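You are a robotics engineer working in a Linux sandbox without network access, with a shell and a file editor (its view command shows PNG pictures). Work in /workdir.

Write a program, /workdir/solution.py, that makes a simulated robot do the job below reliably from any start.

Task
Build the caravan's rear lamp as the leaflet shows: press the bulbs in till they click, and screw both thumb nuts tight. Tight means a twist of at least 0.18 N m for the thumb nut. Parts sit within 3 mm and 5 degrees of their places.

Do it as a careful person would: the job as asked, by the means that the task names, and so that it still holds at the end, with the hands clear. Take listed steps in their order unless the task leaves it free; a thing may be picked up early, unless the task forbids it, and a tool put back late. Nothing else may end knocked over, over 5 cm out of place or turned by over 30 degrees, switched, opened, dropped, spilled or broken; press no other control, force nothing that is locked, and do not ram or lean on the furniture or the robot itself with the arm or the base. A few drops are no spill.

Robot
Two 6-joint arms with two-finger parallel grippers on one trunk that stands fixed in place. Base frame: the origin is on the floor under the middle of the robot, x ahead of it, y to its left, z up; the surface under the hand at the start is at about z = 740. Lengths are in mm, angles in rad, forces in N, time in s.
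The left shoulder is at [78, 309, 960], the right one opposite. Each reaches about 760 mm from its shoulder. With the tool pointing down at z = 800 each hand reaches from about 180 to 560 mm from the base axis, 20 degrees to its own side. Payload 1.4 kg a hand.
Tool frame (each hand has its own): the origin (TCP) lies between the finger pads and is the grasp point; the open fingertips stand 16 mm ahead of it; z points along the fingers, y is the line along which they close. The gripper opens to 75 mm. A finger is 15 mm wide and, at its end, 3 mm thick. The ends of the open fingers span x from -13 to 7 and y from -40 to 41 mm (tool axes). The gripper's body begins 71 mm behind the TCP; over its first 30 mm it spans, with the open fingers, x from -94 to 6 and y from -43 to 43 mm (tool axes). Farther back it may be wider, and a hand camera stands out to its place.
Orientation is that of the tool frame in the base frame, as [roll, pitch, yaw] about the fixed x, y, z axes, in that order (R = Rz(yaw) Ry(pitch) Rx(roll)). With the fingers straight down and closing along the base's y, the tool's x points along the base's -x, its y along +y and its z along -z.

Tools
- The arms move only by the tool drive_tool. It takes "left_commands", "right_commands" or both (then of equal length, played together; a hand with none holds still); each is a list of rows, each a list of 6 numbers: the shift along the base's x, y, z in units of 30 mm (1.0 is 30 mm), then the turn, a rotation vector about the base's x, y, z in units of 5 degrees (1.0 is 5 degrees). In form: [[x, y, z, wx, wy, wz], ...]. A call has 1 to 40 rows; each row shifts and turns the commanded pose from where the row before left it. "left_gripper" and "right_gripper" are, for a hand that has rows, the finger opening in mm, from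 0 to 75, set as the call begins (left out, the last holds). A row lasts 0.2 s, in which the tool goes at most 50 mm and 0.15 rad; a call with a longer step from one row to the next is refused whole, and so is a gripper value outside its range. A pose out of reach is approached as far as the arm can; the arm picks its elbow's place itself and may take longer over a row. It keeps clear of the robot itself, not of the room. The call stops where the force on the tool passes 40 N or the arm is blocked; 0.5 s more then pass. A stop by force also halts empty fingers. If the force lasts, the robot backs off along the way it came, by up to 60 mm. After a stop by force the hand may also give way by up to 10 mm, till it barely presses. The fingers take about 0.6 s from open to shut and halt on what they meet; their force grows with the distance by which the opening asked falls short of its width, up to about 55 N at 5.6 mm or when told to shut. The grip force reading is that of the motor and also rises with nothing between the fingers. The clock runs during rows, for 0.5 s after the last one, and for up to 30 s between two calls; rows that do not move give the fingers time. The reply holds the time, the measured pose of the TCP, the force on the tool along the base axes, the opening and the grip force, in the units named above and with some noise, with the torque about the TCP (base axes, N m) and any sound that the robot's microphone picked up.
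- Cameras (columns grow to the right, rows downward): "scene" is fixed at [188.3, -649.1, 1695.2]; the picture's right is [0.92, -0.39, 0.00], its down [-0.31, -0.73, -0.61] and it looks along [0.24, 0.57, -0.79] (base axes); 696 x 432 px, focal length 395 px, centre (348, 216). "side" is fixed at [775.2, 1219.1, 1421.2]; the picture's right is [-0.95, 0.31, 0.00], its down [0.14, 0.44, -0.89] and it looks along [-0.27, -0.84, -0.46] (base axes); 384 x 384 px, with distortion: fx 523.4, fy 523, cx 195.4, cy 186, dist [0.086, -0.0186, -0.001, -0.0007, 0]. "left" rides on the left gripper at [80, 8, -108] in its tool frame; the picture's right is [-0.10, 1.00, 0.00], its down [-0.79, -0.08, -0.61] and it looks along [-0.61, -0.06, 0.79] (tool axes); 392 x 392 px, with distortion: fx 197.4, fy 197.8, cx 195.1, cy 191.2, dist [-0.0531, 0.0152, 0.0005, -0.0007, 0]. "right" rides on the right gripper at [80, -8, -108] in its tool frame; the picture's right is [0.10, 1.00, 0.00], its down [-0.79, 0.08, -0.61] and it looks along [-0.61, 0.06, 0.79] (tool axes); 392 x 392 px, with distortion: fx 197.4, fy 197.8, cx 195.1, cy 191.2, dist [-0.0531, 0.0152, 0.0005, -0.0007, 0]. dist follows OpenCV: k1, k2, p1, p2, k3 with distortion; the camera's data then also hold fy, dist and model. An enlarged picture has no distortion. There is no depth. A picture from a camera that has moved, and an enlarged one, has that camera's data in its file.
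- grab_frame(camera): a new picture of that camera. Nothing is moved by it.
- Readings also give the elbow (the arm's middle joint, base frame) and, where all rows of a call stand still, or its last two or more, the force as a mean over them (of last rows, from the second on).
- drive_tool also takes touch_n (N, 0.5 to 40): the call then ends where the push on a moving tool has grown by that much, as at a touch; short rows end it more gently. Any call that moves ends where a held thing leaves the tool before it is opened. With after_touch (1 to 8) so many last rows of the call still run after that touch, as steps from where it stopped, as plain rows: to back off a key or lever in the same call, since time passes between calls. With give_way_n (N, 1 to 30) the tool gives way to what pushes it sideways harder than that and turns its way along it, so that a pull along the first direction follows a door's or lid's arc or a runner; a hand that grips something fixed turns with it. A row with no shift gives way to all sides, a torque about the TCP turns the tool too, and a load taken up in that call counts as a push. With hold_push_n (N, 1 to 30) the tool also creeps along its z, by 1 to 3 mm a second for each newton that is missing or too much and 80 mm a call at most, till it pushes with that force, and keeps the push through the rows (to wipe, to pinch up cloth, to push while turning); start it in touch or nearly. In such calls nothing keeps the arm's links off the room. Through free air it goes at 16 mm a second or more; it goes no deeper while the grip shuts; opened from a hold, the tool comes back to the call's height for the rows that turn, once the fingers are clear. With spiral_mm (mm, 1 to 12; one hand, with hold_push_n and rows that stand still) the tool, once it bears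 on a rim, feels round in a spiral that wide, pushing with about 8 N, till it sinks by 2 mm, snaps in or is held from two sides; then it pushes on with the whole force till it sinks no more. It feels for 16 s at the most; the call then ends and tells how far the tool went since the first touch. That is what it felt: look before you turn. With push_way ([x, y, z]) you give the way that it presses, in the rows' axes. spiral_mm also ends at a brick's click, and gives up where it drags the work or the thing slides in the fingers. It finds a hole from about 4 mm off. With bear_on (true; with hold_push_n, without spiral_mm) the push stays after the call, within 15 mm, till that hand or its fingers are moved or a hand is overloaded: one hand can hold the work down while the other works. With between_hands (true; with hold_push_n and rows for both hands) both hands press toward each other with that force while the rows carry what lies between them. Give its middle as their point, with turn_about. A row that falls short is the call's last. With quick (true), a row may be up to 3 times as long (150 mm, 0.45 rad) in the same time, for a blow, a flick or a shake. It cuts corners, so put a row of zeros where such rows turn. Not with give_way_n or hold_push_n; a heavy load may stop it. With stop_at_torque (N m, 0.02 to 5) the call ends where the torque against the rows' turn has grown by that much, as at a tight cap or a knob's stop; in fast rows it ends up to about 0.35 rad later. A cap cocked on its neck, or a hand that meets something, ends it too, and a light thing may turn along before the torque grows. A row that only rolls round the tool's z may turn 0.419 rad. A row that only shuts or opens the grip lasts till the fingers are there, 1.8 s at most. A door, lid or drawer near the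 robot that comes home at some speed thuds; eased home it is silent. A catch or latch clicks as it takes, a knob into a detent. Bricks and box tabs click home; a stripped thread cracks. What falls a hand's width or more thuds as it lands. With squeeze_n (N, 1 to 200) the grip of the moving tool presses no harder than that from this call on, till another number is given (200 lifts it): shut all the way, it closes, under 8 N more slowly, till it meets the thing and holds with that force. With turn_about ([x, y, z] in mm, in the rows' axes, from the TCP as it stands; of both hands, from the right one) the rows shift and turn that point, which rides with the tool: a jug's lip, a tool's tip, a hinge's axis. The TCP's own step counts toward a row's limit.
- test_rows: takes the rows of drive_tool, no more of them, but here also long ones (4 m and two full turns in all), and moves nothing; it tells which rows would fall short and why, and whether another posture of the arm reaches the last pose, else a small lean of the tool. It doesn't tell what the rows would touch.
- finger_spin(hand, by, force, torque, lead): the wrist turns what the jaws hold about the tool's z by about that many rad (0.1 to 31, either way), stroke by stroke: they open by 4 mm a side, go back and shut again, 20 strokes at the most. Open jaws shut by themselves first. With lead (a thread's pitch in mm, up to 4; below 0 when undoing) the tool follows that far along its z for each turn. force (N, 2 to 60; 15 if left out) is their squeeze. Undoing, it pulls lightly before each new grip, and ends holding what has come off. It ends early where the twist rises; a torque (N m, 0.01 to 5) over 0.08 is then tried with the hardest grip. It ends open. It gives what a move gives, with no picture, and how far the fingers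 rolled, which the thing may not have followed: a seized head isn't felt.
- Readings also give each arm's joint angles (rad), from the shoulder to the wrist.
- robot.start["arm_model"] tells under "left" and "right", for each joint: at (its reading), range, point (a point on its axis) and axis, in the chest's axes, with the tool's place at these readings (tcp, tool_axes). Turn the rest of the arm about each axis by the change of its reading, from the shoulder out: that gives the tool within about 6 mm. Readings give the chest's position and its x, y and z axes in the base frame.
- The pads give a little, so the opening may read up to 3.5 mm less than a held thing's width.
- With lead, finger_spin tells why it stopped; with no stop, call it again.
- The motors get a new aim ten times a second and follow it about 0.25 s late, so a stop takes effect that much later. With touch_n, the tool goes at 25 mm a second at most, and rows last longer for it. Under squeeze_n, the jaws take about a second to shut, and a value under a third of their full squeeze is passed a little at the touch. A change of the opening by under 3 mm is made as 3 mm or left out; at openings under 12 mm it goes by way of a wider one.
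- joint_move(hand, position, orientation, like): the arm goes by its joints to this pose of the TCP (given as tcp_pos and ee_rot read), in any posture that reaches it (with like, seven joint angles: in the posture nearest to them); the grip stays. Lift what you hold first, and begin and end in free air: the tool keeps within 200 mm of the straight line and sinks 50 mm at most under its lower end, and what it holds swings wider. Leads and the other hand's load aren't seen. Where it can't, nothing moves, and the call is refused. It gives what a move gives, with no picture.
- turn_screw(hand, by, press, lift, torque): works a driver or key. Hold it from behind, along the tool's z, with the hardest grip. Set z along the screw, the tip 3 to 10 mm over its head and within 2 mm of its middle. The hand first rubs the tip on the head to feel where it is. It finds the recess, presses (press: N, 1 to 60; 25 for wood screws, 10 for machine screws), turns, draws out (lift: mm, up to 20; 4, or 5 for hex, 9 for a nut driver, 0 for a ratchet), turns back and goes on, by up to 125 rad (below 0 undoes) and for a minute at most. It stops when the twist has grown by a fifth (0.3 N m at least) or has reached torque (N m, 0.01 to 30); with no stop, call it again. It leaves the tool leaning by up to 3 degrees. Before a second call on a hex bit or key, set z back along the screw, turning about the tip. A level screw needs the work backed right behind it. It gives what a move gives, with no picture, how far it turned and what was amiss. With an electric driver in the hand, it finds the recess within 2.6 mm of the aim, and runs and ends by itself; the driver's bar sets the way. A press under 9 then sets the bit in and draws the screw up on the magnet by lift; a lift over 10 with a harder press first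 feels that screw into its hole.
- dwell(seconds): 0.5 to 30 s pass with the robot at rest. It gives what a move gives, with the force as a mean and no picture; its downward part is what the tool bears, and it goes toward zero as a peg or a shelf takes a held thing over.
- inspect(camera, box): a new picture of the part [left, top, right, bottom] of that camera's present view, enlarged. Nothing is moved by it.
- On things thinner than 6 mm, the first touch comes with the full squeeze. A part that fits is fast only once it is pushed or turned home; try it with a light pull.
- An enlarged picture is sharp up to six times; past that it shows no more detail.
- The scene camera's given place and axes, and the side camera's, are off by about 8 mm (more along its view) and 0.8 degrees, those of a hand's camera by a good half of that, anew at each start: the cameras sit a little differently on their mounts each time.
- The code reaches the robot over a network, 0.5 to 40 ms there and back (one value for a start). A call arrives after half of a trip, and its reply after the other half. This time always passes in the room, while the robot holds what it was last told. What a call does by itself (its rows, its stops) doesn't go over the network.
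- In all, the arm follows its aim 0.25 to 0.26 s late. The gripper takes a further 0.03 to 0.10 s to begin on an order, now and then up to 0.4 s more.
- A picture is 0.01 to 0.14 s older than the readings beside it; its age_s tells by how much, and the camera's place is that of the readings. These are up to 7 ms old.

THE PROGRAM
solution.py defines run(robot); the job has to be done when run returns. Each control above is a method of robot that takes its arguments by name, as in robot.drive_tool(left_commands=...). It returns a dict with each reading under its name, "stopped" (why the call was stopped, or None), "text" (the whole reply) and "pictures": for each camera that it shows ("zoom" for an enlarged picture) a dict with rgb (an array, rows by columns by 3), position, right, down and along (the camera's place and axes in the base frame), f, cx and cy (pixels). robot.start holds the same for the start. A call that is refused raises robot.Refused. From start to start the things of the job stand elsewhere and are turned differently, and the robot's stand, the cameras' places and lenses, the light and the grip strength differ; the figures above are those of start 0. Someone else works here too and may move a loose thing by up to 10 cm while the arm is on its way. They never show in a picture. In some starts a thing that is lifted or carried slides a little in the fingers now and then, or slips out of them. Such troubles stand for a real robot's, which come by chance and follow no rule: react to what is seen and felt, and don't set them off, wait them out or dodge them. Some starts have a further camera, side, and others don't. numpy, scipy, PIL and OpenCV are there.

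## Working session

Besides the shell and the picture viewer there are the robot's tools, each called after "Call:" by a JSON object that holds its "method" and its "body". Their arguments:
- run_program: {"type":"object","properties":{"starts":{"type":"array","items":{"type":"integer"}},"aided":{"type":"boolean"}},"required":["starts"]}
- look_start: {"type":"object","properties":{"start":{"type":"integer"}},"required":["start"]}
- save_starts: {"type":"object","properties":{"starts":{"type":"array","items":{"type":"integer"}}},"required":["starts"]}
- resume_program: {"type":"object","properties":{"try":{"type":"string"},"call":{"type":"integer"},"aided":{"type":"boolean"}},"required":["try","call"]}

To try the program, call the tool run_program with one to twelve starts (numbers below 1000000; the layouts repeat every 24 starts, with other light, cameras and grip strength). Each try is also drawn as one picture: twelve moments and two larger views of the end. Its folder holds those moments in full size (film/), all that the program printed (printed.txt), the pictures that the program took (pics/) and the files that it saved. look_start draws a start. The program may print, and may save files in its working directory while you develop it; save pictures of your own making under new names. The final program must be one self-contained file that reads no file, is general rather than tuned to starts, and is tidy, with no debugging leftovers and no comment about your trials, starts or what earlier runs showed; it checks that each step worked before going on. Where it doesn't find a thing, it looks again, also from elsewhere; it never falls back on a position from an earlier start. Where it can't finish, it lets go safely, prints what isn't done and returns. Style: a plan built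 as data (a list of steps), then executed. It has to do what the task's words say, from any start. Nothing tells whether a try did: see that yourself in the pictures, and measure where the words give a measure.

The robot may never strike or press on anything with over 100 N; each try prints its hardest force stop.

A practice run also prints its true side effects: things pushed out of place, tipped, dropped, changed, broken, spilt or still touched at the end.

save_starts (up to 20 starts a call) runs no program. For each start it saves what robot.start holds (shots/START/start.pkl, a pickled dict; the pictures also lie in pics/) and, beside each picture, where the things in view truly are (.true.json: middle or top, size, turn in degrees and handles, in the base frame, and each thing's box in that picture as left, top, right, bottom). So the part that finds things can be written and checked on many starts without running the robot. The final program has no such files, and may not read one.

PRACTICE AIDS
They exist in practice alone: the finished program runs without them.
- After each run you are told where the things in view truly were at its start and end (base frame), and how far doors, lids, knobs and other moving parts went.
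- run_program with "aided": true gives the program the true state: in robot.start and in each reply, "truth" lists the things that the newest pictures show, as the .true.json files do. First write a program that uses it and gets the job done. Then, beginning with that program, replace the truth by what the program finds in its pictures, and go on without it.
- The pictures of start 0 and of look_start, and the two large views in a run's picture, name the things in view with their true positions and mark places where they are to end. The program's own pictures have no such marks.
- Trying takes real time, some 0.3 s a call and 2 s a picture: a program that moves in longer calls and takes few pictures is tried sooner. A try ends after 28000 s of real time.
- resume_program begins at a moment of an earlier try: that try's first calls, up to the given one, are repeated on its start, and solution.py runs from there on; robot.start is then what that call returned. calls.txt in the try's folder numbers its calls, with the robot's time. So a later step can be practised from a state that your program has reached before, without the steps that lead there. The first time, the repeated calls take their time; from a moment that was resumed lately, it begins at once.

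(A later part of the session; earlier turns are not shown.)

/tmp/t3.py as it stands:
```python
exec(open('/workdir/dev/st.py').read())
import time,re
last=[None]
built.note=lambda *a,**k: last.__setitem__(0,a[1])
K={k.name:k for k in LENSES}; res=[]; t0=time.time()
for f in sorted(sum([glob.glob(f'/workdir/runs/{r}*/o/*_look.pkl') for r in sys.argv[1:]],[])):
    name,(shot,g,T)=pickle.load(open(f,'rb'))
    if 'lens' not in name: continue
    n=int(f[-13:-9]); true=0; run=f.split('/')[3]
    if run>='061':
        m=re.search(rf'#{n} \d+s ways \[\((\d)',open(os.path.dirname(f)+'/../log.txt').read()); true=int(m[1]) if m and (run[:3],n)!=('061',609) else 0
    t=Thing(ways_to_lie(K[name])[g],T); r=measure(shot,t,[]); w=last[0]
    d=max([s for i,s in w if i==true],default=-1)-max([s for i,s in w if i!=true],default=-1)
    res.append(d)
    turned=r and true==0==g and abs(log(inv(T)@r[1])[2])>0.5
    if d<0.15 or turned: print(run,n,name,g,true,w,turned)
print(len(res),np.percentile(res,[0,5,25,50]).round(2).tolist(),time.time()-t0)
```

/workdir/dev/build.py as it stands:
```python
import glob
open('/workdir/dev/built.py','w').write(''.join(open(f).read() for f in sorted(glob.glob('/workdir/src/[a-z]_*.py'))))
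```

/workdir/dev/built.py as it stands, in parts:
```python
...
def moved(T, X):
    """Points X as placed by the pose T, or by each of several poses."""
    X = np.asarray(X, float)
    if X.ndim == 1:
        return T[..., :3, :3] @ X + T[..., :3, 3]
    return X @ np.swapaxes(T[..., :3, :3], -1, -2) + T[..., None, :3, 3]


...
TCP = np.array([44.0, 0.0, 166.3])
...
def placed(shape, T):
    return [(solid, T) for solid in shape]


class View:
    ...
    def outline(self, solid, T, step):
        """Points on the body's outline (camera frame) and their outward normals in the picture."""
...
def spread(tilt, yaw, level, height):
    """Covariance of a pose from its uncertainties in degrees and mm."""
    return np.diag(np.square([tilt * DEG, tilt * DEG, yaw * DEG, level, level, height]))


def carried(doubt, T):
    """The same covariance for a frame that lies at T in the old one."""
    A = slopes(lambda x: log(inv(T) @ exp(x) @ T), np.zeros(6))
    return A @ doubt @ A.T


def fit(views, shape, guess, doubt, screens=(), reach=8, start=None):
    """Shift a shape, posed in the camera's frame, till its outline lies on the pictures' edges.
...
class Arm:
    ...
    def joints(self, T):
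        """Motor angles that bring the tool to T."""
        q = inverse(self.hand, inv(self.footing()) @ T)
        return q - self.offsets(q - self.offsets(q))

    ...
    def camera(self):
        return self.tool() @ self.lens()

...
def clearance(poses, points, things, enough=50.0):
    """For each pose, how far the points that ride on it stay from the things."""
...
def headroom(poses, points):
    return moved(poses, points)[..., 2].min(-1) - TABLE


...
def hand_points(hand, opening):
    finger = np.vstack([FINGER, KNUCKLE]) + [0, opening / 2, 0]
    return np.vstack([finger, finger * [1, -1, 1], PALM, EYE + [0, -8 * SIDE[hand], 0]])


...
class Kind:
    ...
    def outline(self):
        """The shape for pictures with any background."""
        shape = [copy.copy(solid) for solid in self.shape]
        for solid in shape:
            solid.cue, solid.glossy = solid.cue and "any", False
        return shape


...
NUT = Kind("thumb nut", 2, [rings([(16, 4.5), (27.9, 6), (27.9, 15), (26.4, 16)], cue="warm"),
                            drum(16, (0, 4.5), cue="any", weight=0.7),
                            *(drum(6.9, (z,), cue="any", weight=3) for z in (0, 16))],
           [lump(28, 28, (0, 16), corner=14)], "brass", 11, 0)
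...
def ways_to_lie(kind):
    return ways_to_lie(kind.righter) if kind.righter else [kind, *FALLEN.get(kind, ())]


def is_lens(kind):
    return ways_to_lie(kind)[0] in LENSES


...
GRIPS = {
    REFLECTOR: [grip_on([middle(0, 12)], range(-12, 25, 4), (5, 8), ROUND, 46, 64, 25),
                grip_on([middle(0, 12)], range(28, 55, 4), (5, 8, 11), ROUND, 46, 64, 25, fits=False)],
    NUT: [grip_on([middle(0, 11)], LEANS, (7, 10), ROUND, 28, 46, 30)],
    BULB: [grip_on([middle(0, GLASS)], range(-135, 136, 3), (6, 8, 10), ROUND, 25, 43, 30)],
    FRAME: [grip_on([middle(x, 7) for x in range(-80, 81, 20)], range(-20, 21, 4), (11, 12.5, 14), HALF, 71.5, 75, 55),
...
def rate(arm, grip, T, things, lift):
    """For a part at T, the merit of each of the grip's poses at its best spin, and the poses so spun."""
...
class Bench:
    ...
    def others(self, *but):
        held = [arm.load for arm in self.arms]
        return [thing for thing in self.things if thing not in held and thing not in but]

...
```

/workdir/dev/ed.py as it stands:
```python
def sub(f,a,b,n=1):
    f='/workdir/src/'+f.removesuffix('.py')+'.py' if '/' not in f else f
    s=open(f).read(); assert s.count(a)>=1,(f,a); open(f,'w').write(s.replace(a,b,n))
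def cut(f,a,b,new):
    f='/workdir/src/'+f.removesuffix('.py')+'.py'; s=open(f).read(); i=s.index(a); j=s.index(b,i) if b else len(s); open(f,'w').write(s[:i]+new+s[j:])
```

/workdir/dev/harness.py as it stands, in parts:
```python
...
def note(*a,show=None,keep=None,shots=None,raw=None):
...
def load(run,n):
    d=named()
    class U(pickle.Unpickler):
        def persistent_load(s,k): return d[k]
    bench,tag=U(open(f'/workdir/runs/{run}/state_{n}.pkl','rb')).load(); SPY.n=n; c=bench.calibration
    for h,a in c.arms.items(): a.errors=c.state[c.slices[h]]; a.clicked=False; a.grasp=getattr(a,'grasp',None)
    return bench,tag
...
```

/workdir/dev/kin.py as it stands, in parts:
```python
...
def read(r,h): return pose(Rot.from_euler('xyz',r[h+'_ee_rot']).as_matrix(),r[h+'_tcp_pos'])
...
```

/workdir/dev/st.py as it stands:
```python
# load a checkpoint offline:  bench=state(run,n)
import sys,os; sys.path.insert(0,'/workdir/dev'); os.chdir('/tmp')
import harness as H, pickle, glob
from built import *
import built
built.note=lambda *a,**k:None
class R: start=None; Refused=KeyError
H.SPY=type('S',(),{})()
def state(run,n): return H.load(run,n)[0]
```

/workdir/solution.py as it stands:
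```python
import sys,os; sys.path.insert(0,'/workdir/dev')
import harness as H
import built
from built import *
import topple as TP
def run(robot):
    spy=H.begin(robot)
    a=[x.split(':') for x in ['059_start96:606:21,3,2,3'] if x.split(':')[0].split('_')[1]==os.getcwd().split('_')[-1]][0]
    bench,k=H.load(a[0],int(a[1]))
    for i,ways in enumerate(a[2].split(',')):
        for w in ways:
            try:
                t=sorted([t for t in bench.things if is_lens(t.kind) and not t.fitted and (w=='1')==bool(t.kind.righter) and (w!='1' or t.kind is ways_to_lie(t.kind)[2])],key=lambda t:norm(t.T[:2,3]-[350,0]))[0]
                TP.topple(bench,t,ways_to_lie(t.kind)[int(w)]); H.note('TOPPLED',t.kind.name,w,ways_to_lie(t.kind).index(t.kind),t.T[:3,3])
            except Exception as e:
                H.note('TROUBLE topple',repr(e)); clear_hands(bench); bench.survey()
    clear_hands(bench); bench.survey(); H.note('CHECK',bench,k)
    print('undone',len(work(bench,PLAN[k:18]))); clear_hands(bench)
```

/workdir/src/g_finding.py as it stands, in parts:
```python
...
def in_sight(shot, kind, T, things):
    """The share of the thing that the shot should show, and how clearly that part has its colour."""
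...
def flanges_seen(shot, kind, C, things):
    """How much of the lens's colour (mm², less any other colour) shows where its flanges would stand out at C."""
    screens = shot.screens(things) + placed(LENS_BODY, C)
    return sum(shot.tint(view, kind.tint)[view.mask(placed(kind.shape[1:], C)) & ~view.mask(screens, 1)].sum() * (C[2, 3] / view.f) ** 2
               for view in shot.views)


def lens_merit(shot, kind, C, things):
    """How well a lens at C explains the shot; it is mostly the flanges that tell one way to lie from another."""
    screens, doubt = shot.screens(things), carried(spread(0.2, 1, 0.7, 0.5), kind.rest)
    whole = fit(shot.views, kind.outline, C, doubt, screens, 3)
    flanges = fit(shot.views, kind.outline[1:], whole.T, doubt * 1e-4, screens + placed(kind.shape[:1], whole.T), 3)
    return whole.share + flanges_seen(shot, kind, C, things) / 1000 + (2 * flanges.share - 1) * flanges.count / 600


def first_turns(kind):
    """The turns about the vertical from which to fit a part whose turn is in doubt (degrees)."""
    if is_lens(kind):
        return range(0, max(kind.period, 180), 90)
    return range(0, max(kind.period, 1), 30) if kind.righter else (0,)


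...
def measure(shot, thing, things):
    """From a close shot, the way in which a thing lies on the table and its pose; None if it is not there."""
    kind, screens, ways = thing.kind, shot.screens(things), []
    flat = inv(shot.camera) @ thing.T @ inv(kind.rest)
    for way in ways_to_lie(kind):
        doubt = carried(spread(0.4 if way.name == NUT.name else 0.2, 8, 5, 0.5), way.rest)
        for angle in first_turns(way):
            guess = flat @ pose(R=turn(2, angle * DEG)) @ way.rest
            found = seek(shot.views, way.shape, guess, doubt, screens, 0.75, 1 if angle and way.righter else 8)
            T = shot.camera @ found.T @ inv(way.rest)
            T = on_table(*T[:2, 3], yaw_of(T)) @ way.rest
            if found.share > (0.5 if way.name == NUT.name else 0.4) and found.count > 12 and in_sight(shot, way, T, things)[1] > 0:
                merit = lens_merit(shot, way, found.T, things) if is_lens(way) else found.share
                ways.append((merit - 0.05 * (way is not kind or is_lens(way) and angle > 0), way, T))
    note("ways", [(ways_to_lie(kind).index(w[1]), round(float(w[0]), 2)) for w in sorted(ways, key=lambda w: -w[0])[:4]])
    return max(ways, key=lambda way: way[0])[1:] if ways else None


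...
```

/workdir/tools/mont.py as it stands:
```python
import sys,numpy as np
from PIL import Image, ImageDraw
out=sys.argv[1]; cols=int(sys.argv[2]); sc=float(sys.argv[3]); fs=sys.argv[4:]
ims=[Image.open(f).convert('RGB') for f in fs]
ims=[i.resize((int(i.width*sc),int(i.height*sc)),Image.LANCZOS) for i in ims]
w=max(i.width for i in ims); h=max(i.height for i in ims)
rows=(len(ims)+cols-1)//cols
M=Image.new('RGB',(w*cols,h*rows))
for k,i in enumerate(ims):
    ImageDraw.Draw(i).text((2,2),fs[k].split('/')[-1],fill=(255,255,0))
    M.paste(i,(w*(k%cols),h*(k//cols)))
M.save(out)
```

View /tmp/m.png

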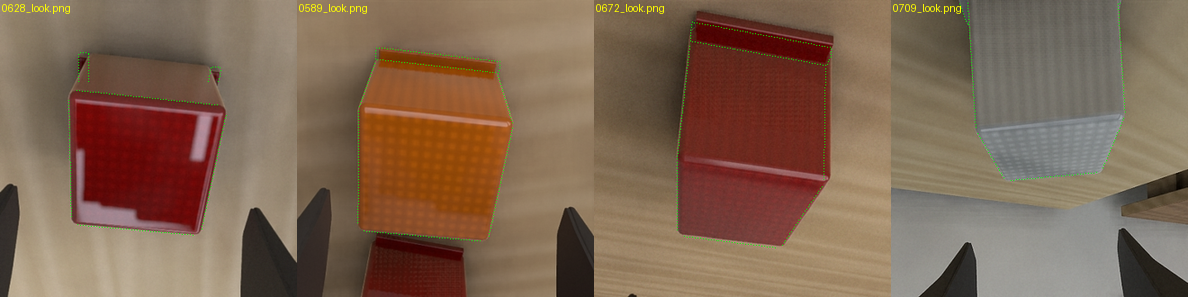

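```bash
cd /workdir && (python /tmp/t4.py 056 057 055 &  python /tmp/t4.py 052 053 054 042 041; wait) 2>&1 | tail -3; cat > /tmp/t5.py <<'EOF'
import pickle,glob,numpy as np
D=sum([pickle.load(open(f,'rb')) for f in sorted(glob.glob('/tmp/lens_*.pkl'))],[])
D=[d for d in D if d[4][:,2].max()>0.45]; print(len(D))
S={'sh':lambda r:r[:,2],'any':lambda r:r[:,4],'mean':lambda r:(r[:,2]+r[:,4])/2,'max':lambda r:np.maximum(r[:,2],r[:,4])}
for k,sh in S.items():
  for a,b in ((1000,1e9),(1000,1000),(1000,500),(2000,500)):
    m=[]
    for tag,name,g,true,r in D:
        s=np.where(r[:,2]>0.4,sh(r)+r[:,3]/a+(r[:,5]-r[:,6])/b,-1); m.append((round(float(s[r[:,0]==true].max()-s[r[:,0]!=true].max()),2),tag[-6:],true))
    print(k,a,int(min(b,9999)),'UP',*[f'{x[0]}@{x[1]}' for x in sorted(m) if x[2]==0][:4],' FALLEN',*[f'{x[0]}@{x[1][-3:]}' for x in sorted(m) if x[2]][:4])
EOF
python /tmp/t5.py
```

```text
308
sh 1000 9999 UP 0.01@63:628 0.07@97:736 0.08@54:718 0.08@94:966  FALLEN -0.07@639 -0.02@701 0.02@635 0.02@917
sh 1000 1000 UP 0.06@63:628 0.1@37:637 0.1@97:736 0.12@42:534  FALLEN 0.0@639 0.0@701 0.12@635 0.12@917
sh 1000 500 UP 0.09@37:637 0.11@63:628 0.12@42:534 0.14@97:736  FALLEN 0.03@701 0.04@639 0.2@966 0.21@635
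sh 2000 500 UP 0.01@37:637 0.06@96:609 0.06@96:615 0.07@63:628  FALLEN -0.08@639 0.1@701 0.12@796 0.19@656
any 1000 9999 UP -0.1@63:628 0.09@78:917 0.1@54:718 0.1@75:698  FALLEN 0.03@639 0.04@917 0.05@635 0.06@701
any 1000 1000 UP -0.09@63:628 0.1@42:534 0.15@37:637 0.15@54:718  FALLEN 0.07@639 0.08@701 0.13@917 0.14@635
any 1000 500 UP -0.08@63:628 0.1@42:534 0.11@18:565 0.14@66:626  FALLEN 0.08@639 0.1@701 0.18@680 0.23@917
any 2000 500 UP 0.03@63:628 0.07@37:637 0.09@42:534 0.11@18:565  FALLEN -0.05@639 0.1@656 0.17@680 0.17@796
mean 1000 9999 UP -0.03@63:628 0.09@54:718 0.09@78:917 0.09@94:966  FALLEN -0.02@639 0.02@701 0.04@635 0.04@917
mean 1000 1000 UP 0.0@63:628 0.11@42:534 0.13@37:637 0.14@63:588  FALLEN 0.04@701 0.05@639 0.13@635 0.14@917
mean 1000 500 UP 0.03@63:628 0.11@42:534 0.12@37:637 0.13@18:565  FALLEN 0.06@639 0.06@701 0.23@635 0.23@680
mean 2000 500 UP 0.03@63:628 0.04@37:637 0.08@96:609 0.11@42:534  FALLEN -0.06@639 0.14@701 0.15@796 0.18@656
max 1000 9999 UP 0.01@63:628 0.09@78:917 0.1@54:718 0.1@75:698  FALLEN 0.03@635 0.03@639 0.04@917 0.06@701
max 1000 1000 UP 0.04@63:628 0.11@42:534 0.13@37:637 0.14@63:588  FALLEN 0.07@639 0.08@701 0.13@635 0.13@917
max 1000 500 UP 0.07@63:628 0.11@18:565 0.11@42:534 0.13@37:637  FALLEN 0.08@639 0.1@701 0.18@680 0.22@635
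max 2000 500 UP 0.04@37:637 0.06@63:628 0.06@96:609 0.1@42:534  FALLEN -0.05@639 0.13@796 0.14@656 0.17@680
```

```bash
cd /workdir && cat > /tmp/e5.py <<'EOF'
from ed import *
cut('g_finding','def lens_merit','def first_turns','''def lens_merit(shot, kind, found, things):
    """How well a lens, as found, explains the shot; it is mostly the flanges that tell one way to lie from another."""
    screens, doubt = shot.screens(things), carried(spread(0.2, 1, 0.7, 0.5), kind.rest)
    whole = fit(shot.views, kind.outline, found.T, doubt, screens, 3)
    flanges = fit(shot.views, kind.outline[1:], whole.T, doubt * 1e-4, screens + placed(kind.shape[:1], whole.T), 3)
    return (max(found.share, whole.share) + flanges_seen(shot, kind, found.T, things) / 1000
            + (2 * flanges.share - 1) * flanges.count / 300)


''')
sub('g_finding','lens_merit(shot, way, found.T, things)','lens_merit(shot, way, found, things)')
EOF
PYTHONPATH=dev python /tmp/e5.py && python dev/build.py && (python /tmp/t3.py 061 059 056 055 054 053 > /tmp/a.txt &  python /tmp/t3.py 058 057 052 042 > /tmp/b.txt; wait); cat /tmp/a.txt /tmp/b.txt
```

```text
056_start66 647 orange lens 0 0 [(1, 0.39), (2, 0.25)] True
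061_start96 639 orange lens 2 2 [(0, 0.71), (2, 0.7), (3, 0.64), (3, 0.41)] False
127 [-1.39, 0.22, 0.33, 0.39] 147.88707637786865
042_start49 748 red lens 0 0 [(0, 1.13), (3, 0.68), (1, 0.66), (3, 0.55)] True
052_start18 589 orange lens 0 0 [(0, 1.16), (0, 0.69), (2, 0.52), (1, 0.45)] True
052_start20 607 orange lens 0 0 [] None
057_start75 535 orange lens 0 0 [] None
057_start79 672 red lens 0 0 [(0, 1.24), (0, 0.51), (1, 0.15)] True
058_start82 575 orange lens 0 0 [] None
058_start89 883 white lens 0 0 [] None
151 [0.0, 0.22, 0.34, 0.4] 174.1537573337555
```

```bash
cd /workdir && python tools/mont.py /tmp/m.png 3 0.9 runs/056_start66/o/0647_look.png runs/058_start82/o/0575_look.png runs/058_start89/o/0883_look.png; tools/lg 056_start66 "^#6(4[0-9]|5[0-9]) " 150 | head -8; tools/lg 042_start49 "^#748" 140
```

```text
#640 963s set down [ 2.8 -0.8 -3.2]
#644 967s move orange lens [ 439.8 -436.   740. ] 2.80 right False 75 0.00 0.00
#644 967s travel 4 3.00 [40.2 25.8]
#647 974s ways []
#647 974s look orange lens None
#647 974s TROUBLE orange lens over bulb 1 the orange lens is not where it was
#647 974s travel 1 5.95 [35.9 50. ]
#648 981s travel 1 20.00 [50. 50.]
#748 1151s ways [(0, 0.93), (0, 0.53)]
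#748 1151s look red lens (0, array([-1.9, -1.3,  0. ]))
#748 1151s move red lens [ 294.6 -275.   740. ] 2.80 right False 75 0.00 0.00
#748 1151s travel 1 3.00 [32.1 50. ]
```

View /tmp/m.png

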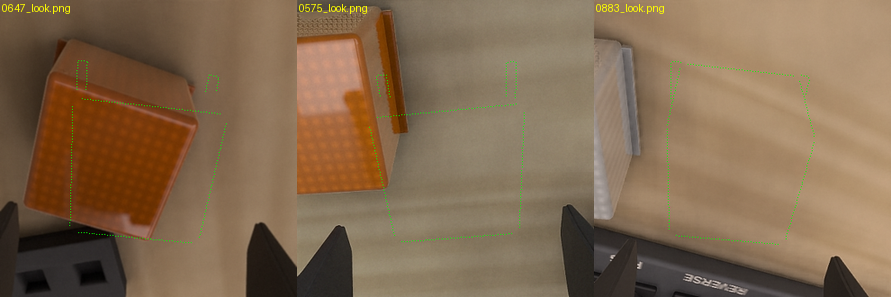

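```bash
cd /workdir && cat > /tmp/e6.py <<'EOF'
from ed import *
cut('g_finding','            if found.share > (0.5 if way.name == NUT.name','    note("ways"','''            if found.share > (0.5 if way.name == NUT.name else 0.4) and found.count > 12 and in_sight(shot, way, T, things)[1] > 0:
                merit = lens_merit(shot, way, found, things) if is_lens(way) else found.share
                if merit > 0.5 or not way.righter:
                    ways.append((merit - 0.05 * (way is not kind or is_lens(way) and angle > 0), way, T))
''')
EOF
PYTHONPATH=dev python /tmp/e6.py && python dev/mk_topple.py 058_start80:693:3,21,2,21 && sed -n '/^def measure/,/^def count/p' src/g_finding.py
```

```text
def measure(shot, thing, things):
    """From a close shot, the way in which a thing lies on the table and its pose; None if it is not there."""
    kind, screens, ways = thing.kind, shot.screens(things), []
    flat = inv(shot.camera) @ thing.T @ inv(kind.rest)
    for way in ways_to_lie(kind):
        doubt = carried(spread(0.4 if way.name == NUT.name else 0.2, 8, 5, 0.5), way.rest)
        for angle in first_turns(way):
            guess = flat @ pose(R=turn(2, angle * DEG)) @ way.rest
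            found = seek(shot.views, way.shape, guess, doubt, screens, 0.75, 1 if angle and way.righter else 8)
            T = shot.camera @ found.T @ inv(way.rest)
            T = on_table(*T[:2, 3], yaw_of(T)) @ way.rest
            if found.share > (0.5 if way.name == NUT.name else 0.4) and found.count > 12 and in_sight(shot, way, T, things)[1] > 0:
                merit = lens_merit(shot, way, found, things) if is_lens(way) else found.share
                if merit > 0.5 or not way.righter:
                    ways.append((merit - 0.05 * (way is not kind or is_lens(way) and angle > 0), way, T))
    note("ways", [(ways_to_lie(kind).index(w[1]), round(float(w[0]), 2)) for w in sorted(ways, key=lambda w: -w[0])[:4]])
    return max(ways, key=lambda way: way[0])[1:] if ways else None


def count(kind, things):
```

Call:
{"method": "resume_program", "body": {"try": "058_start80", "call": 693}}

```text
start 80: the program ran to its end; ended at 2083 s after 578 calls; force stops 0; side effects: none; picture: runs/062_start80/film.png
truly, at the start (base frame, mm): lamp reflector middle [503.0, 403.0, 751.0], turned -97.0 degrees; orange lens middle [356.0, -181.0, 769.0], turned 59.0 degrees; lamp reflector middle [443.0, 300.0, 751.0], turned -1.0 degrees; red lens middle [581.0, 379.0, 769.0], turned -8.0 degrees; lamp reflector middle [720.0, -171.0, 751.0], turned 30.0 degrees; white lens middle [322.0, 283.0, 769.0], turned 159.0 degrees; lamp reflector middle [478.0, -445.0, 751.0], turned -7.0 degrees; red lens middle [321.0, -297.0, 769.0], turned -15.0 degrees; lens frame middle [652.0, 101.0, 746.0], turned -93.0 degrees; light bulb middle [583.0, -468.0, 751.0], turned -72.0 degrees; light bulb middle [615.0, -257.0, 751.0], turned 76.0 degrees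; light bulb middle [689.0, -268.0, 751.0], turned -59.0 degrees; light bulb middle [545.0, -165.0, 751.0], turned 108.0 degrees; thumb nut middle [455.0, 568.0, 748.0], turned -90.0 degrees; thumb nut middle [566.0, 244.0, 748.0], turned 180.0 degrees; bulb holder middle [540.0, -355.0, 748.0], turned -90.0 degrees
truly, at the end (base frame, mm): lamp reflector middle [494.0, 143.0, 776.0], turned 82.0 degrees; orange lens middle [495.0, 143.0, 789.0], turned -90.0 degrees; lamp reflector middle [495.0, 82.0, 776.0], turned -92.0 degrees; red lens middle [495.0, 81.0, 789.0], turned -90.0 degrees; lamp reflector middle [494.0, 19.0, 776.0], turned 157.0 degrees; white lens middle [495.0, 19.0, 789.0], turned 90.0 degrees; lamp reflector middle [494.0, -43.0, 776.0], turned 86.0 degrees; red lens middle [495.0, -43.0, 789.0], turned 90.0 degrees; lens frame middle [652.0, 101.0, 746.0], turned -93.0 degrees; light bulb middle [495.0, 19.0, 788.0], turned -170.0 degrees; light bulb middle [495.0, 143.0, 788.0], turned 169.0 degrees; light bulb middle [495.0, 81.0, 788.0], turned 168.0 degrees; light bulb middle [495.0, -43.0, 788.0], turned -163.0 degrees; thumb nut middle [455.0, 568.0, 748.0], turned -90.0 degrees; thumb nut middle [566.0, 244.0, 748.0], turned 180.0 degrees; bulb holder middle [540.0, -355.0, 748.0], turned -90.0 degrees
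undone 0
```

```bash
cd /workdir; tools/lg 062_start80 "TROUBLE|STOPPED|HEARD|TOPPLED|ways|move|INSERT [1-9]|survey|SLID" 100 | awk '/survey/{p=1} p||/TOPPLED|TROUBLE|STOPPED|HEARD/'
```

```text
#714 1088s TOPPLED orange lens 3 3 [403.1  -9.1 767.8]
#735 1128s TOPPLED white lens 2 2 [395.4 279.  772. ]
#756 1168s TOPPLED white lens 1 1 [410.5 321.  797.6]
#786 1232s TOPPLED red lens 2 2 [ 521.3 -245.   772. ]
#808 1278s TOPPLED red lens 2 2 [403.2 177.9 772. ]
#874 1388s TOPPLED red lens 1 2 [402.5 177.6 772. ]
#928 1438s survey ['white lens']
#994 1511s survey []
#994 1511s move orange lens [378.9 -24.3 740. ] 2.64 left True 75 0.00 0.00
#997 1539s ways [(3, 1.01), (0, 0.62), (3, 0.49), (0, 0.3)]
#997 1539s move orange lens [403.4  -7.9 767.8] 2.80 left False 75 41.00 49.00
#1000 1548s ways [(3, 1.09), (0, 1.0), (3, 0.76), (0, 0.74)]
#1008 1564s move orange lens [403.   -9.6 767.8] 2.80 right False 75 49.00 41.00
#1013 1579s ways [(3, 0.93), (0, 0.66), (3, 0.59), (2, 0.56)]
#1031 1613s move orange lens [ 312.7 -260.1  740. ] 2.27 left True 75 36.00 36.00
#1036 1627s ways [(0, 1.03), (3, 0.64), (0, 0.1)]
#1063 1670s move red lens [377.  161.8 740. ] 2.60 left True 75 4.00 4.00
#1066 1675s ways [(2, 1.08), (3, 0.49), (0, 0.49), (0, 0.33)]
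#1066 1675s move red lens [402.6 177.9 772. ] 2.61 left False 75 43.40 51.00
#1069 1683s ways [(2, 1.1), (0, 0.93), (2, 0.62), (0, 0.61)]
#1086 1717s move red lens [600.  340.7 740. ] 2.29 left True 75 32.00 32.00
#1089 1723s ways [(0, 1.02), (3, 0.62), (2, 0.58), (3, 0.46)]
#1120 1774s move white lens [408.3 321.3 797.6] 1.92 left False 75 43.00 42.60
#1123 1781s ways [(1, 1.04), (0, 0.65), (0, 0.54), (3, 0.54)]
#1141 1816s move white lens [316.9 320.6 772. ] 2.55 right False 75 51.40 43.00
#1146 1830s ways [(2, 1.07), (3, 0.5), (0, 0.4)]
#1163 1865s move white lens [ 482.1 -452.3  740. ] 2.36 right True 75 28.00 28.00
#1166 1872s ways [(0, 1.04), (3, 0.57), (0, 0.33)]
#1197 1920s move red lens [ 503.4 -217.6  740. ] 2.47 right True 75 16.00 16.00
#1200 1928s ways [(2, 1.15), (0, 0.59), (0, 0.49), (3, 0.47)]
#1200 1928s move red lens [ 517.7 -242.7  772. ] 1.84 right False 75 41.40 53.00
#1204 1943s ways [(2, 1.15), (0, 0.84), (0, 0.84), (2, 0.64)]
#1212 1960s move red lens [ 517.7 -242.1  772. ] 1.92 left False 75 51.40 43.00
#1217 1978s ways [(2, 1.22), (0, 0.64), (1, 0.52), (3, 0.5)]
#1236 2019s move red lens [525.1 316.9 740. ] 2.22 left True 75 28.00 28.00
#1239 2026s ways [(0, 0.92), (0, 0.61), (3, 0.59), (3, 0.45)]
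```

```bash
cd /workdir && tools/lg 062_start80 "^#(100[0-8]|120[4-9]|121[0-2]) " 150; tools/lg 062_start80 "reached|set down" 100 | tail -22
```

```text
#1000 1548s ways [(3, 1.09), (0, 1.0), (3, 0.76), (0, 0.74)]
#1000 1548s look orange lens (3, array([-0.5, -1.7,  0. ]))
#1003 1554s settle [-2.4  1.8 -5.7] 1.41 [  5.2 -15.9  -1.2   2.9   8.   14.6]
#1004 1556s settle [-3.   3.4 -7. ] 1.42 [  5.1 -11.6 -16.7  16.4   8.    8.2]
#1005 1559s settle [-3.3  4.1 -6.3] 1.42 [  4.9 -12.4 -12.8   4.9   7.7   8.6]
#1006 1561s settle [-2.8  2.6 -4.7] 1.42 [ 4.7 -9.1 -9.6  4.7  5.6  7.5]
#1006 1561s reached [-2.8  2.8 -4.7]
#1008 1564s move orange lens [403.   -9.6 767.8] 2.80 right False 75 49.00 41.00
#1008 1564s travel 2 0.99 [ 8.4 50. ]
#1204 1943s ways [(2, 1.15), (0, 0.84), (0, 0.84), (2, 0.64)]
#1204 1943s look red lens (2, array([0. , 0.5, 0. ]))
#1207 1950s settle [3.  1.3 7.1] 1.87 [ 0.4 16.1  2.5 -2.5 -1.8 -0.3]
#1208 1953s settle [2.9 1.2 7.4] 1.87 [-0.6 16.6 -1.8  5.6 -6.3 -1.9]
#1209 1955s settle [3.1 1.4 7.3] 1.87 [-0.1 16.5 -0.3  3.7 -4.2  0.2]
#1210 1957s settle [3.1 1.2 7.4] 1.86 [-0.1 15.5  2.8 -1.6 -4.8 -2.4]
#1210 1957s reached [3.3 1.3 7.5]
#1212 1960s move red lens [ 517.7 -242.1  772. ] 1.92 left False 75 51.40 43.00
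#1212 1960s travel 2 1.44 [ 9. 50.]
#817 1301s reached [-0.7 -1.6 25.1]
#828 1318s reached [-2.8 -3.4 25.5]
#839 1335s reached [-1.1 -1.9 23.9]
#850 1352s reached [-0.7 -2.5 23. ]
#861 1370s reached [-0.5 -2.3 23. ]
#872 1387s reached [-1.9 -3.2 24.5]
#1006 1561s reached [-2.8  2.8 -4.7]
#1019 1593s reached [-0.8  1.7  1. ]
#1027 1608s set down [0.3 0.  1.1]
#1042 1641s reached [-1.8  0.7 -3.9]
#1073 1693s reached [-0.7  0.6 -1. ]
#1082 1712s set down [-0.2 -0.8 -0.1]
#1095 1737s reached [-2.   0.5 -4.1]
#1129 1796s reached [-0.2 -0.5 -1. ]
#1137 1811s set down [ 0.2  0.9 -1.1]
#1150 1840s reached [-0.3  0.7  1.8]
#1159 1860s set down [3.1 1.2 3.5]
#1169 1879s reached [-0.7 -0.3 -0.9]
#1210 1957s reached [3.3 1.3 7.5]
#1223 1994s reached [-0.6 -0.4 -1. ]
#1232 2014s set down [-0.8  0.3 -0.8]
#1242 2034s reached [-0.7 -0.4 -1.6]
```

```bash
cd /workdir && ls runs/062_start80/*.pkl | xargs -n1 basename | tr '\n' ' '; cat > /tmp/t6.py <<'EOF'
exec(open('/workdir/dev/st.py').read())
def show(b,lens,arm,lean):
    g=GRIPS[lens.kind][0]; m,takes=rate(arm,g,lens.T,b.others(lens),25)
    for k in np.argsort(-m)[:40]:
        T=lens.T@takes[k]; L=np.degrees(np.arccos(-T[2,2]))
        if abs(L-lean)<0.3 and m[k]>0:
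            P=hand_points(arm.hand,75); X=moved(T,P)
            near=sorted((float(clearance(T[None],P,[t],200.)[0]),t.kind.name) for t in b.things)[:3]
            print(round(m[k],2),'z',T[:3,2]*100,'x',T[:3,0]*100,'q',arm.joints(T)*100,'head',round(float(headroom(T,P[P[:,2]<-30])),1),[(round(a),n) for a,n in near], 'wrist',moved(T,-TCP))
ns=sorted(int(f.split('_')[-1][:-4]) for f in glob.glob('/workdir/runs/062_start80/state_*.pkl'))
b=state('062_start80',[n for n in ns if n<1204][-1])
for f,hand,lean in (('1204','right',41.4),('1000','left',41.0),('0813','left',None),('0814','left',None)):
    fs=glob.glob(f'/workdir/runs/062_start80/o/{f}_look.pkl')
    if not fs: continue
    name,(shot,g,T)=pickle.load(open(fs[0],'rb')); print(f,name,g,T[:3,3],'camera',shot.camera[:3,3],shot.camera[:3,2]*100)
    if lean is None: continue
    if f=='1000': b=state('062_start80',ns[0])
    lens=min([t for t in b.things if is_lens(t.kind)],key=lambda t:norm(t.T[:2,3]-T[:2,3])); lens.kind=ways_to_lie(lens.kind)[g]; lens.T=T
    show(b,lens,[a for a in b.arms if a.hand==hand][0],lean)
EOF
python /tmp/t6.py; tools/lg 062_start80 "^#(81[0-9]) " 130; ls runs/062_start80/o | grep -E "^08[0-2].*png"
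```

```text
shots_928.pkl state_1063.pkl state_1120.pkl state_1197.pkl state_1270.pkl state_994.pkl 1204 red lens 2 [ 517.7 -242.7  772. ] camera [ 500.3 -203.9  986.9] [  1.2  -7.1 -99.7]
2.0 z [ 45.  -48.5 -75. ] x [-51.   55.  -66.1] q [ 35.5  72.7 179.9  30.7  65.5 111.4] head 37.7 [(9, 'red lens'), (35, 'lamp base'), (80, 'reflector')] wrist [ 439.9 -158.8  921.8]
2.0 z [ 45.  -48.5 -75. ] x [-51.   55.  -66.1] q [ 36.2  71.5 180.2  32.1  65.7 112.2] head 41.4 [(9, 'red lens'), (36, 'lamp base'), (79, 'reflector')] wrist [ 437.6 -156.4  925.5]
1.24 z [ 45.  -48.5 -75. ] x [ 51.  -55.   66.1] q [  51.4   82.9  187.    25.8   69.6 -183.2] head 25.4 [(6, 'lamp base'), (9, 'red lens'), (44, 'reflector')] wrist [ 394.8 -110.2  870. ]
1000 orange lens 3 [403.4  -7.9 767.8] camera [365.6 -36.1 963.2] [  2.6   7.7 -99.7]
2.0 z [ 55.9  34.3 -75.5] x [64.3 39.4 65.6] q [-115.4  102.7  141.6   76.1  -76.1  140.9] head 21.0 [(9, 'orange lens'), (30, "robot's stand"), (41, 'lamp base')] wrist [ 252.7 -100.3  865.8]
2.0 z [ 55.9  34.3 -75.5] x [64.3 39.4 65.6] q [-116.1  102.1  141.1   77.8  -76.   140. ] head 24.8 [(9, 'orange lens'), (28, "robot's stand"), (44, 'lamp base')] wrist [ 249.9 -102.   869.5]
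2.0 z [ 55.9  34.3 -75.5] x [-64.3 -39.4 -65.6] q [-101.6   85.9  147.9   74.9  -76.6 -155.2] head 40.9 [(9, 'orange lens'), (43, 'lamp base'), (50, "robot's stand")] wrist [303.9 -68.9 924.6]
2.0 z [ 55.9  34.3 -75.5] x [-64.3 -39.4 -65.6] q [-100.8   86.5  148.4   73.1  -76.6 -154.3] head 37.2 [(9, 'orange lens'), (40, 'lamp base'), (53, "robot's stand")] wrist [306.7 -67.2 920.9]
#811 1287s ways [(2, 1.1), (0, 0.83), (0, 0.83), (3, 0.59)]
#811 1287s look red lens (2, array([-1.5, -2. ,  0. ]))
#814 1294s settle [-0.7 -0.8 24.8] 1.35 [ -4.5  43.8  10.3 -67.1 -21.2 -25.6]
#815 1296s settle [-0.6 -1.  24.8] 1.35 [ -5.6  44.    8.8 -65.7 -24.8 -25.6]
#816 1298s settle [-0.3 -1.2 25.1] 1.35 [ -6.1  40.1  15.  -71.7 -26.9 -25.7]
#817 1301s settle [-0.5 -1.2 24.9] 1.35 [ -5.8  42.1  11.6 -68.6 -25.6 -22.6]
#817 1301s reached [-0.7 -1.6 25.1]
#819 1302s TOPPLE red lens 2.11
#819 1302s travel 1 0.22 [ 8.7 17.2]
0800_load.png
0808_look.png
0811_look.png
0822_look.png
```

```bash
cd /workdir && python dev/final.py && cp solution.py solution_run063.py && rm -rf src_run063 && cp -r src src_run063 && diff solution_run060.py solution.py | grep '^[<>]' | cut -c1-150 | grep '^>'
```

```text
unused in find_lamp {'step'}
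unused in find_parts {'step'}
unused in look_over {'step'}
1845 lines; long: [] note left: 0
> def fallen(kind, axis, tilt, righter):
>     """A part as it lies when tilted so about its x or y."""
>     R = turn(axis, tilt * DEG)
>     low = min((solid.points @ R[2]).min() - solid.rounding for solid in kind.shape)
>     rest = pose([*(-R[:2] @ kind.lumps[0][0]), -low], R)
>     return replace(kind, rest=rest, period=kind.period if tilt == 180 else 360, righter=righter)
> def falls(kind, axis, tilt, other_tilt):
>     """The ways in which a part may have fallen: upside down, and on either of two sides."""
>     side = fallen(kind, axis, tilt, kind)
>     return [fallen(kind, axis, 180, side), side, fallen(kind, 1, other_tilt, kind)]
> 
> 
> FALLEN = {NUT: falls(NUT, 1, 90, 45), **{lens: falls(lens, 0, 94.4, 90) for lens in LENSES}}
>     return ways_to_lie(kind.righter) if kind.righter else [kind, *FALLEN.get(kind, ())]
> 
> 
> def is_lens(kind):
>     return ways_to_lie(kind)[0] in LENSES
> def lens_merit(shot, kind, found, things):
>     """How well a lens, as found, explains the shot; it is mostly the flanges that tell one way to lie from another."""
>     screens, doubt = shot.screens(things), carried(spread(0.2, 1, 0.7, 0.5), kind.rest)
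>     whole = fit(shot.views, kind.outline, found.T, doubt, screens, 3)
>     flanges = fit(shot.views, kind.outline[1:], whole.T, doubt * 1e-4, screens + placed(kind.shape[:1], whole.T), 3)
>     return (max(found.share, whole.share) + flanges_seen(shot, kind, found.T, things) / 1000
>             + (2 * flanges.share - 1) * flanges.count / 300)
> 
> 
>     if is_lens(kind):
>         return range(0, max(kind.period, 180), 90)
>     return range(0, max(kind.period, 1), 30) if kind.righter else (0,)
>                 merit = lens_merit(shot, way, found, things) if is_lens(way) else found.share
>                 if merit > 0.5 or not way.righter:
>                     ways.append((merit - 0.05 * (way is not kind or is_lens(way) and angle > 0), way, T))
> ALL_SIDES = [quarter + lean for quarter in QUARTERS for lean in (0, 20, *range(37, 54, 2), 70)]
> def nut_righting_grip():
>     grip = grip_on([middle(x, z) for x in (-3, 0, 3) for z in (6.5, 12)], ALL_SIDES, (10, 13), ROUND, 28, 46, 30, fits=False)
> def lens_righting_grip():
>     """Grips across a fallen lens, from all sides but those from which the fingers would close on its flanges."""
>     grip = grip_on([middle(0, 36, yaw) for yaw in (0, 90)], ALL_SIDES, (0, 5), HALF, 56, 75, 25, fits=False)
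>     free = (abs(grip.poses[:, 0, 1]) > 0.5) | (grip.poses[:, 2, 2] < 0.1)
>     return replace(grip, poses=grip.poses[free], cost=np.zeros(free.sum()))
> 
> 
> for upright, ways in FALLEN.items():
>     GRIPS.update(dict.fromkeys(ways, [nut_righting_grip() if upright is NUT else lens_righting_grip()]))
>     if arm.load.kind is FRAME or is_lens(arm.load.kind):
```

Call:
{"method": "run_program", "body": {"starts": [108,134]}}

```text
start 108: the program ran to its end; ended at 2083 s after 1179 calls; force stops 0; side effects: none; picture: runs/063_start108/film.png
truly, at the start (base frame, mm): lamp reflector middle [548.0, 389.0, 751.0], turned -18.0 degrees; orange lens middle [587.0, -177.0, 769.0], turned 31.0 degrees; lamp reflector middle [518.0, 578.0, 751.0], turned -116.0 degrees; red lens middle [449.0, 344.0, 769.0], turned -151.0 degrees; lamp reflector middle [774.0, -176.0, 751.0], turned 68.0 degrees; white lens middle [518.0, 481.0, 769.0], turned 106.0 degrees; lamp reflector middle [365.0, -4.0, 751.0], turned 38.0 degrees; red lens middle [335.0, -147.0, 769.0], turned 14.0 degrees; lens frame middle [625.0, 100.0, 746.0], turned -88.0 degrees; light bulb middle [379.0, -362.0, 751.0], turned 9.0 degrees; light bulb middle [453.0, -359.0, 751.0], turned -2.0 degrees; light bulb middle [620.0, -288.0, 751.0], turned -44.0 degrees; light bulb middle [690.0, -151.0, 751.0], turned 145.0 degrees; thumb nut middle [333.0, 444.0, 748.0], turned 149.0 degrees; thumb nut middle [634.0, 587.0, 748.0], turned 71.0 degrees; bulb holder middle [540.0, -305.0, 748.0], turned -90.0 degrees
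truly, at the end (base frame, mm): lamp reflector middle [494.0, 131.0, 776.0], turned -33.0 degrees; orange lens middle [495.0, 193.0, 789.0], turned 90.0 degrees; lamp reflector middle [494.0, 193.0, 776.0], turned 10.0 degrees; red lens middle [495.0, 131.0, 789.0], turned 90.0 degrees; lamp reflector middle [494.0, 7.0, 776.0], turned 145.0 degrees; white lens middle [495.0, 69.0, 789.0], turned -90.0 degrees; lamp reflector middle [494.0, 69.0, 776.0], turned -52.0 degrees; red lens middle [495.0, 7.0, 789.0], turned 90.0 degrees; lens frame middle [495.0, 99.0, 770.0], turned -90.0 degrees; light bulb middle [495.0, 131.0, 788.0], turned 169.0 degrees; light bulb middle [495.0, 7.0, 788.0], turned -169.0 degrees; thumb nut middle [495.0, -60.0, 784.0], turned -5.0 degrees; thumb nut middle [495.0, 260.0, 784.0], turned -52.0 degrees; bulb holder middle [538.0, -307.0, 748.0], turned -91.0 degrees
frame over the lenses: the frame has slipped out of the fingers
The lamp is built.

start 134: the program ran to its end; ended at 1878 s after 1073 calls; force stops 0; side effects: none; picture: runs/063_start134/film.png
truly, at the start (base frame, mm): lamp reflector middle [724.0, 389.0, 751.0], turned 95.0 degrees; orange lens middle [483.0, -236.0, 769.0], turned -87.0 degrees; lamp reflector middle [297.0, 226.0, 751.0], turned 122.0 degrees; red lens middle [517.0, 380.0, 769.0], turned 20.0 degrees; lamp reflector middle [572.0, -181.0, 751.0], turned -79.0 degrees; white lens middle [579.0, 556.0, 769.0], turned 23.0 degrees; lamp reflector middle [788.0, -354.0, 751.0], turned 157.0 degrees; red lens middle [316.0, -114.0, 769.0], turned 175.0 degrees; lens frame middle [668.0, 58.0, 746.0], turned -93.0 degrees; light bulb middle [498.0, -429.0, 751.0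], turned 61.0 degrees; light bulb middle [564.0, -472.0, 751.0], turned -166.0 degrees; light bulb middle [294.0, -271.0, 751.0], turned -91.0 degrees; light bulb middle [588.0, -288.0, 751.0], turned -56.0 degrees; thumb nut middle [415.0, 499.0, 748.0], turned 35.0 degrees; thumb nut middle [581.0, 301.0, 748.0], turned 59.0 degrees; bulb holder middle [540.0, -355.0, 748.0], turned -90.0 degrees
truly, at the end (base frame, mm): lamp reflector middle [495.0, 144.0, 776.0], turned 33.0 degrees; orange lens middle [495.0, 143.0, 789.0], turned -90.0 degrees; lamp reflector middle [494.0, 81.0, 776.0], turned -12.0 degrees; red lens middle [495.0, 81.0, 789.0], turned -90.0 degrees; lamp reflector middle [495.0, 20.0, 776.0], turned -57.0 degrees; white lens middle [495.0, 19.0, 789.0], turned -90.0 degrees; lamp reflector middle [494.0, -43.0, 776.0], turned -120.0 degrees; red lens middle [495.0, -43.0, 789.0], turned -90.0 degrees; lens frame middle [495.0, 49.0, 770.0], turned -90.0 degrees; light bulb middle [495.0, 19.0, 788.0], turned -177.0 degrees; light bulb middle [495.0, -43.0, 788.0], turned -179.0 degrees; thumb nut middle [495.0, 210.0, 784.0], turned -68.0 degrees; bulb holder middle [544.0, -356.0, 748.0], turned -90.0 degrees
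The lamp is built.
```

```bash
cd /workdir; ls runs/063_start134/film; cat > tools/ends.py <<'EOF'
# ends.py RUN -> /tmp/m.png : last hand-camera close-ups of each try (frame look + nuts)
import sys,glob,os
from PIL import Image,ImageDraw
ds=sorted(glob.glob(f'/workdir/runs/{sys.argv[1]}_start*'),key=lambda d:int(d.split('start')[-1])); ds=[d for d in ds if not sys.argv[2:] or d.split('start')[-1] in sys.argv[2:]]
im=Image.open(ds[0]+'/film.png'); print(im.size)
EOF
python tools/ends.py 063 134
```

```text
00_0s.png
01_61s.png
02_107s.png
03_178s.png
04_305s.png
05_424s.png
06_654s.png
07_857s.png
08_1056s.png
09_1299s.png
10_1529s.png
11_1878s.png
(1280, 1000)
```

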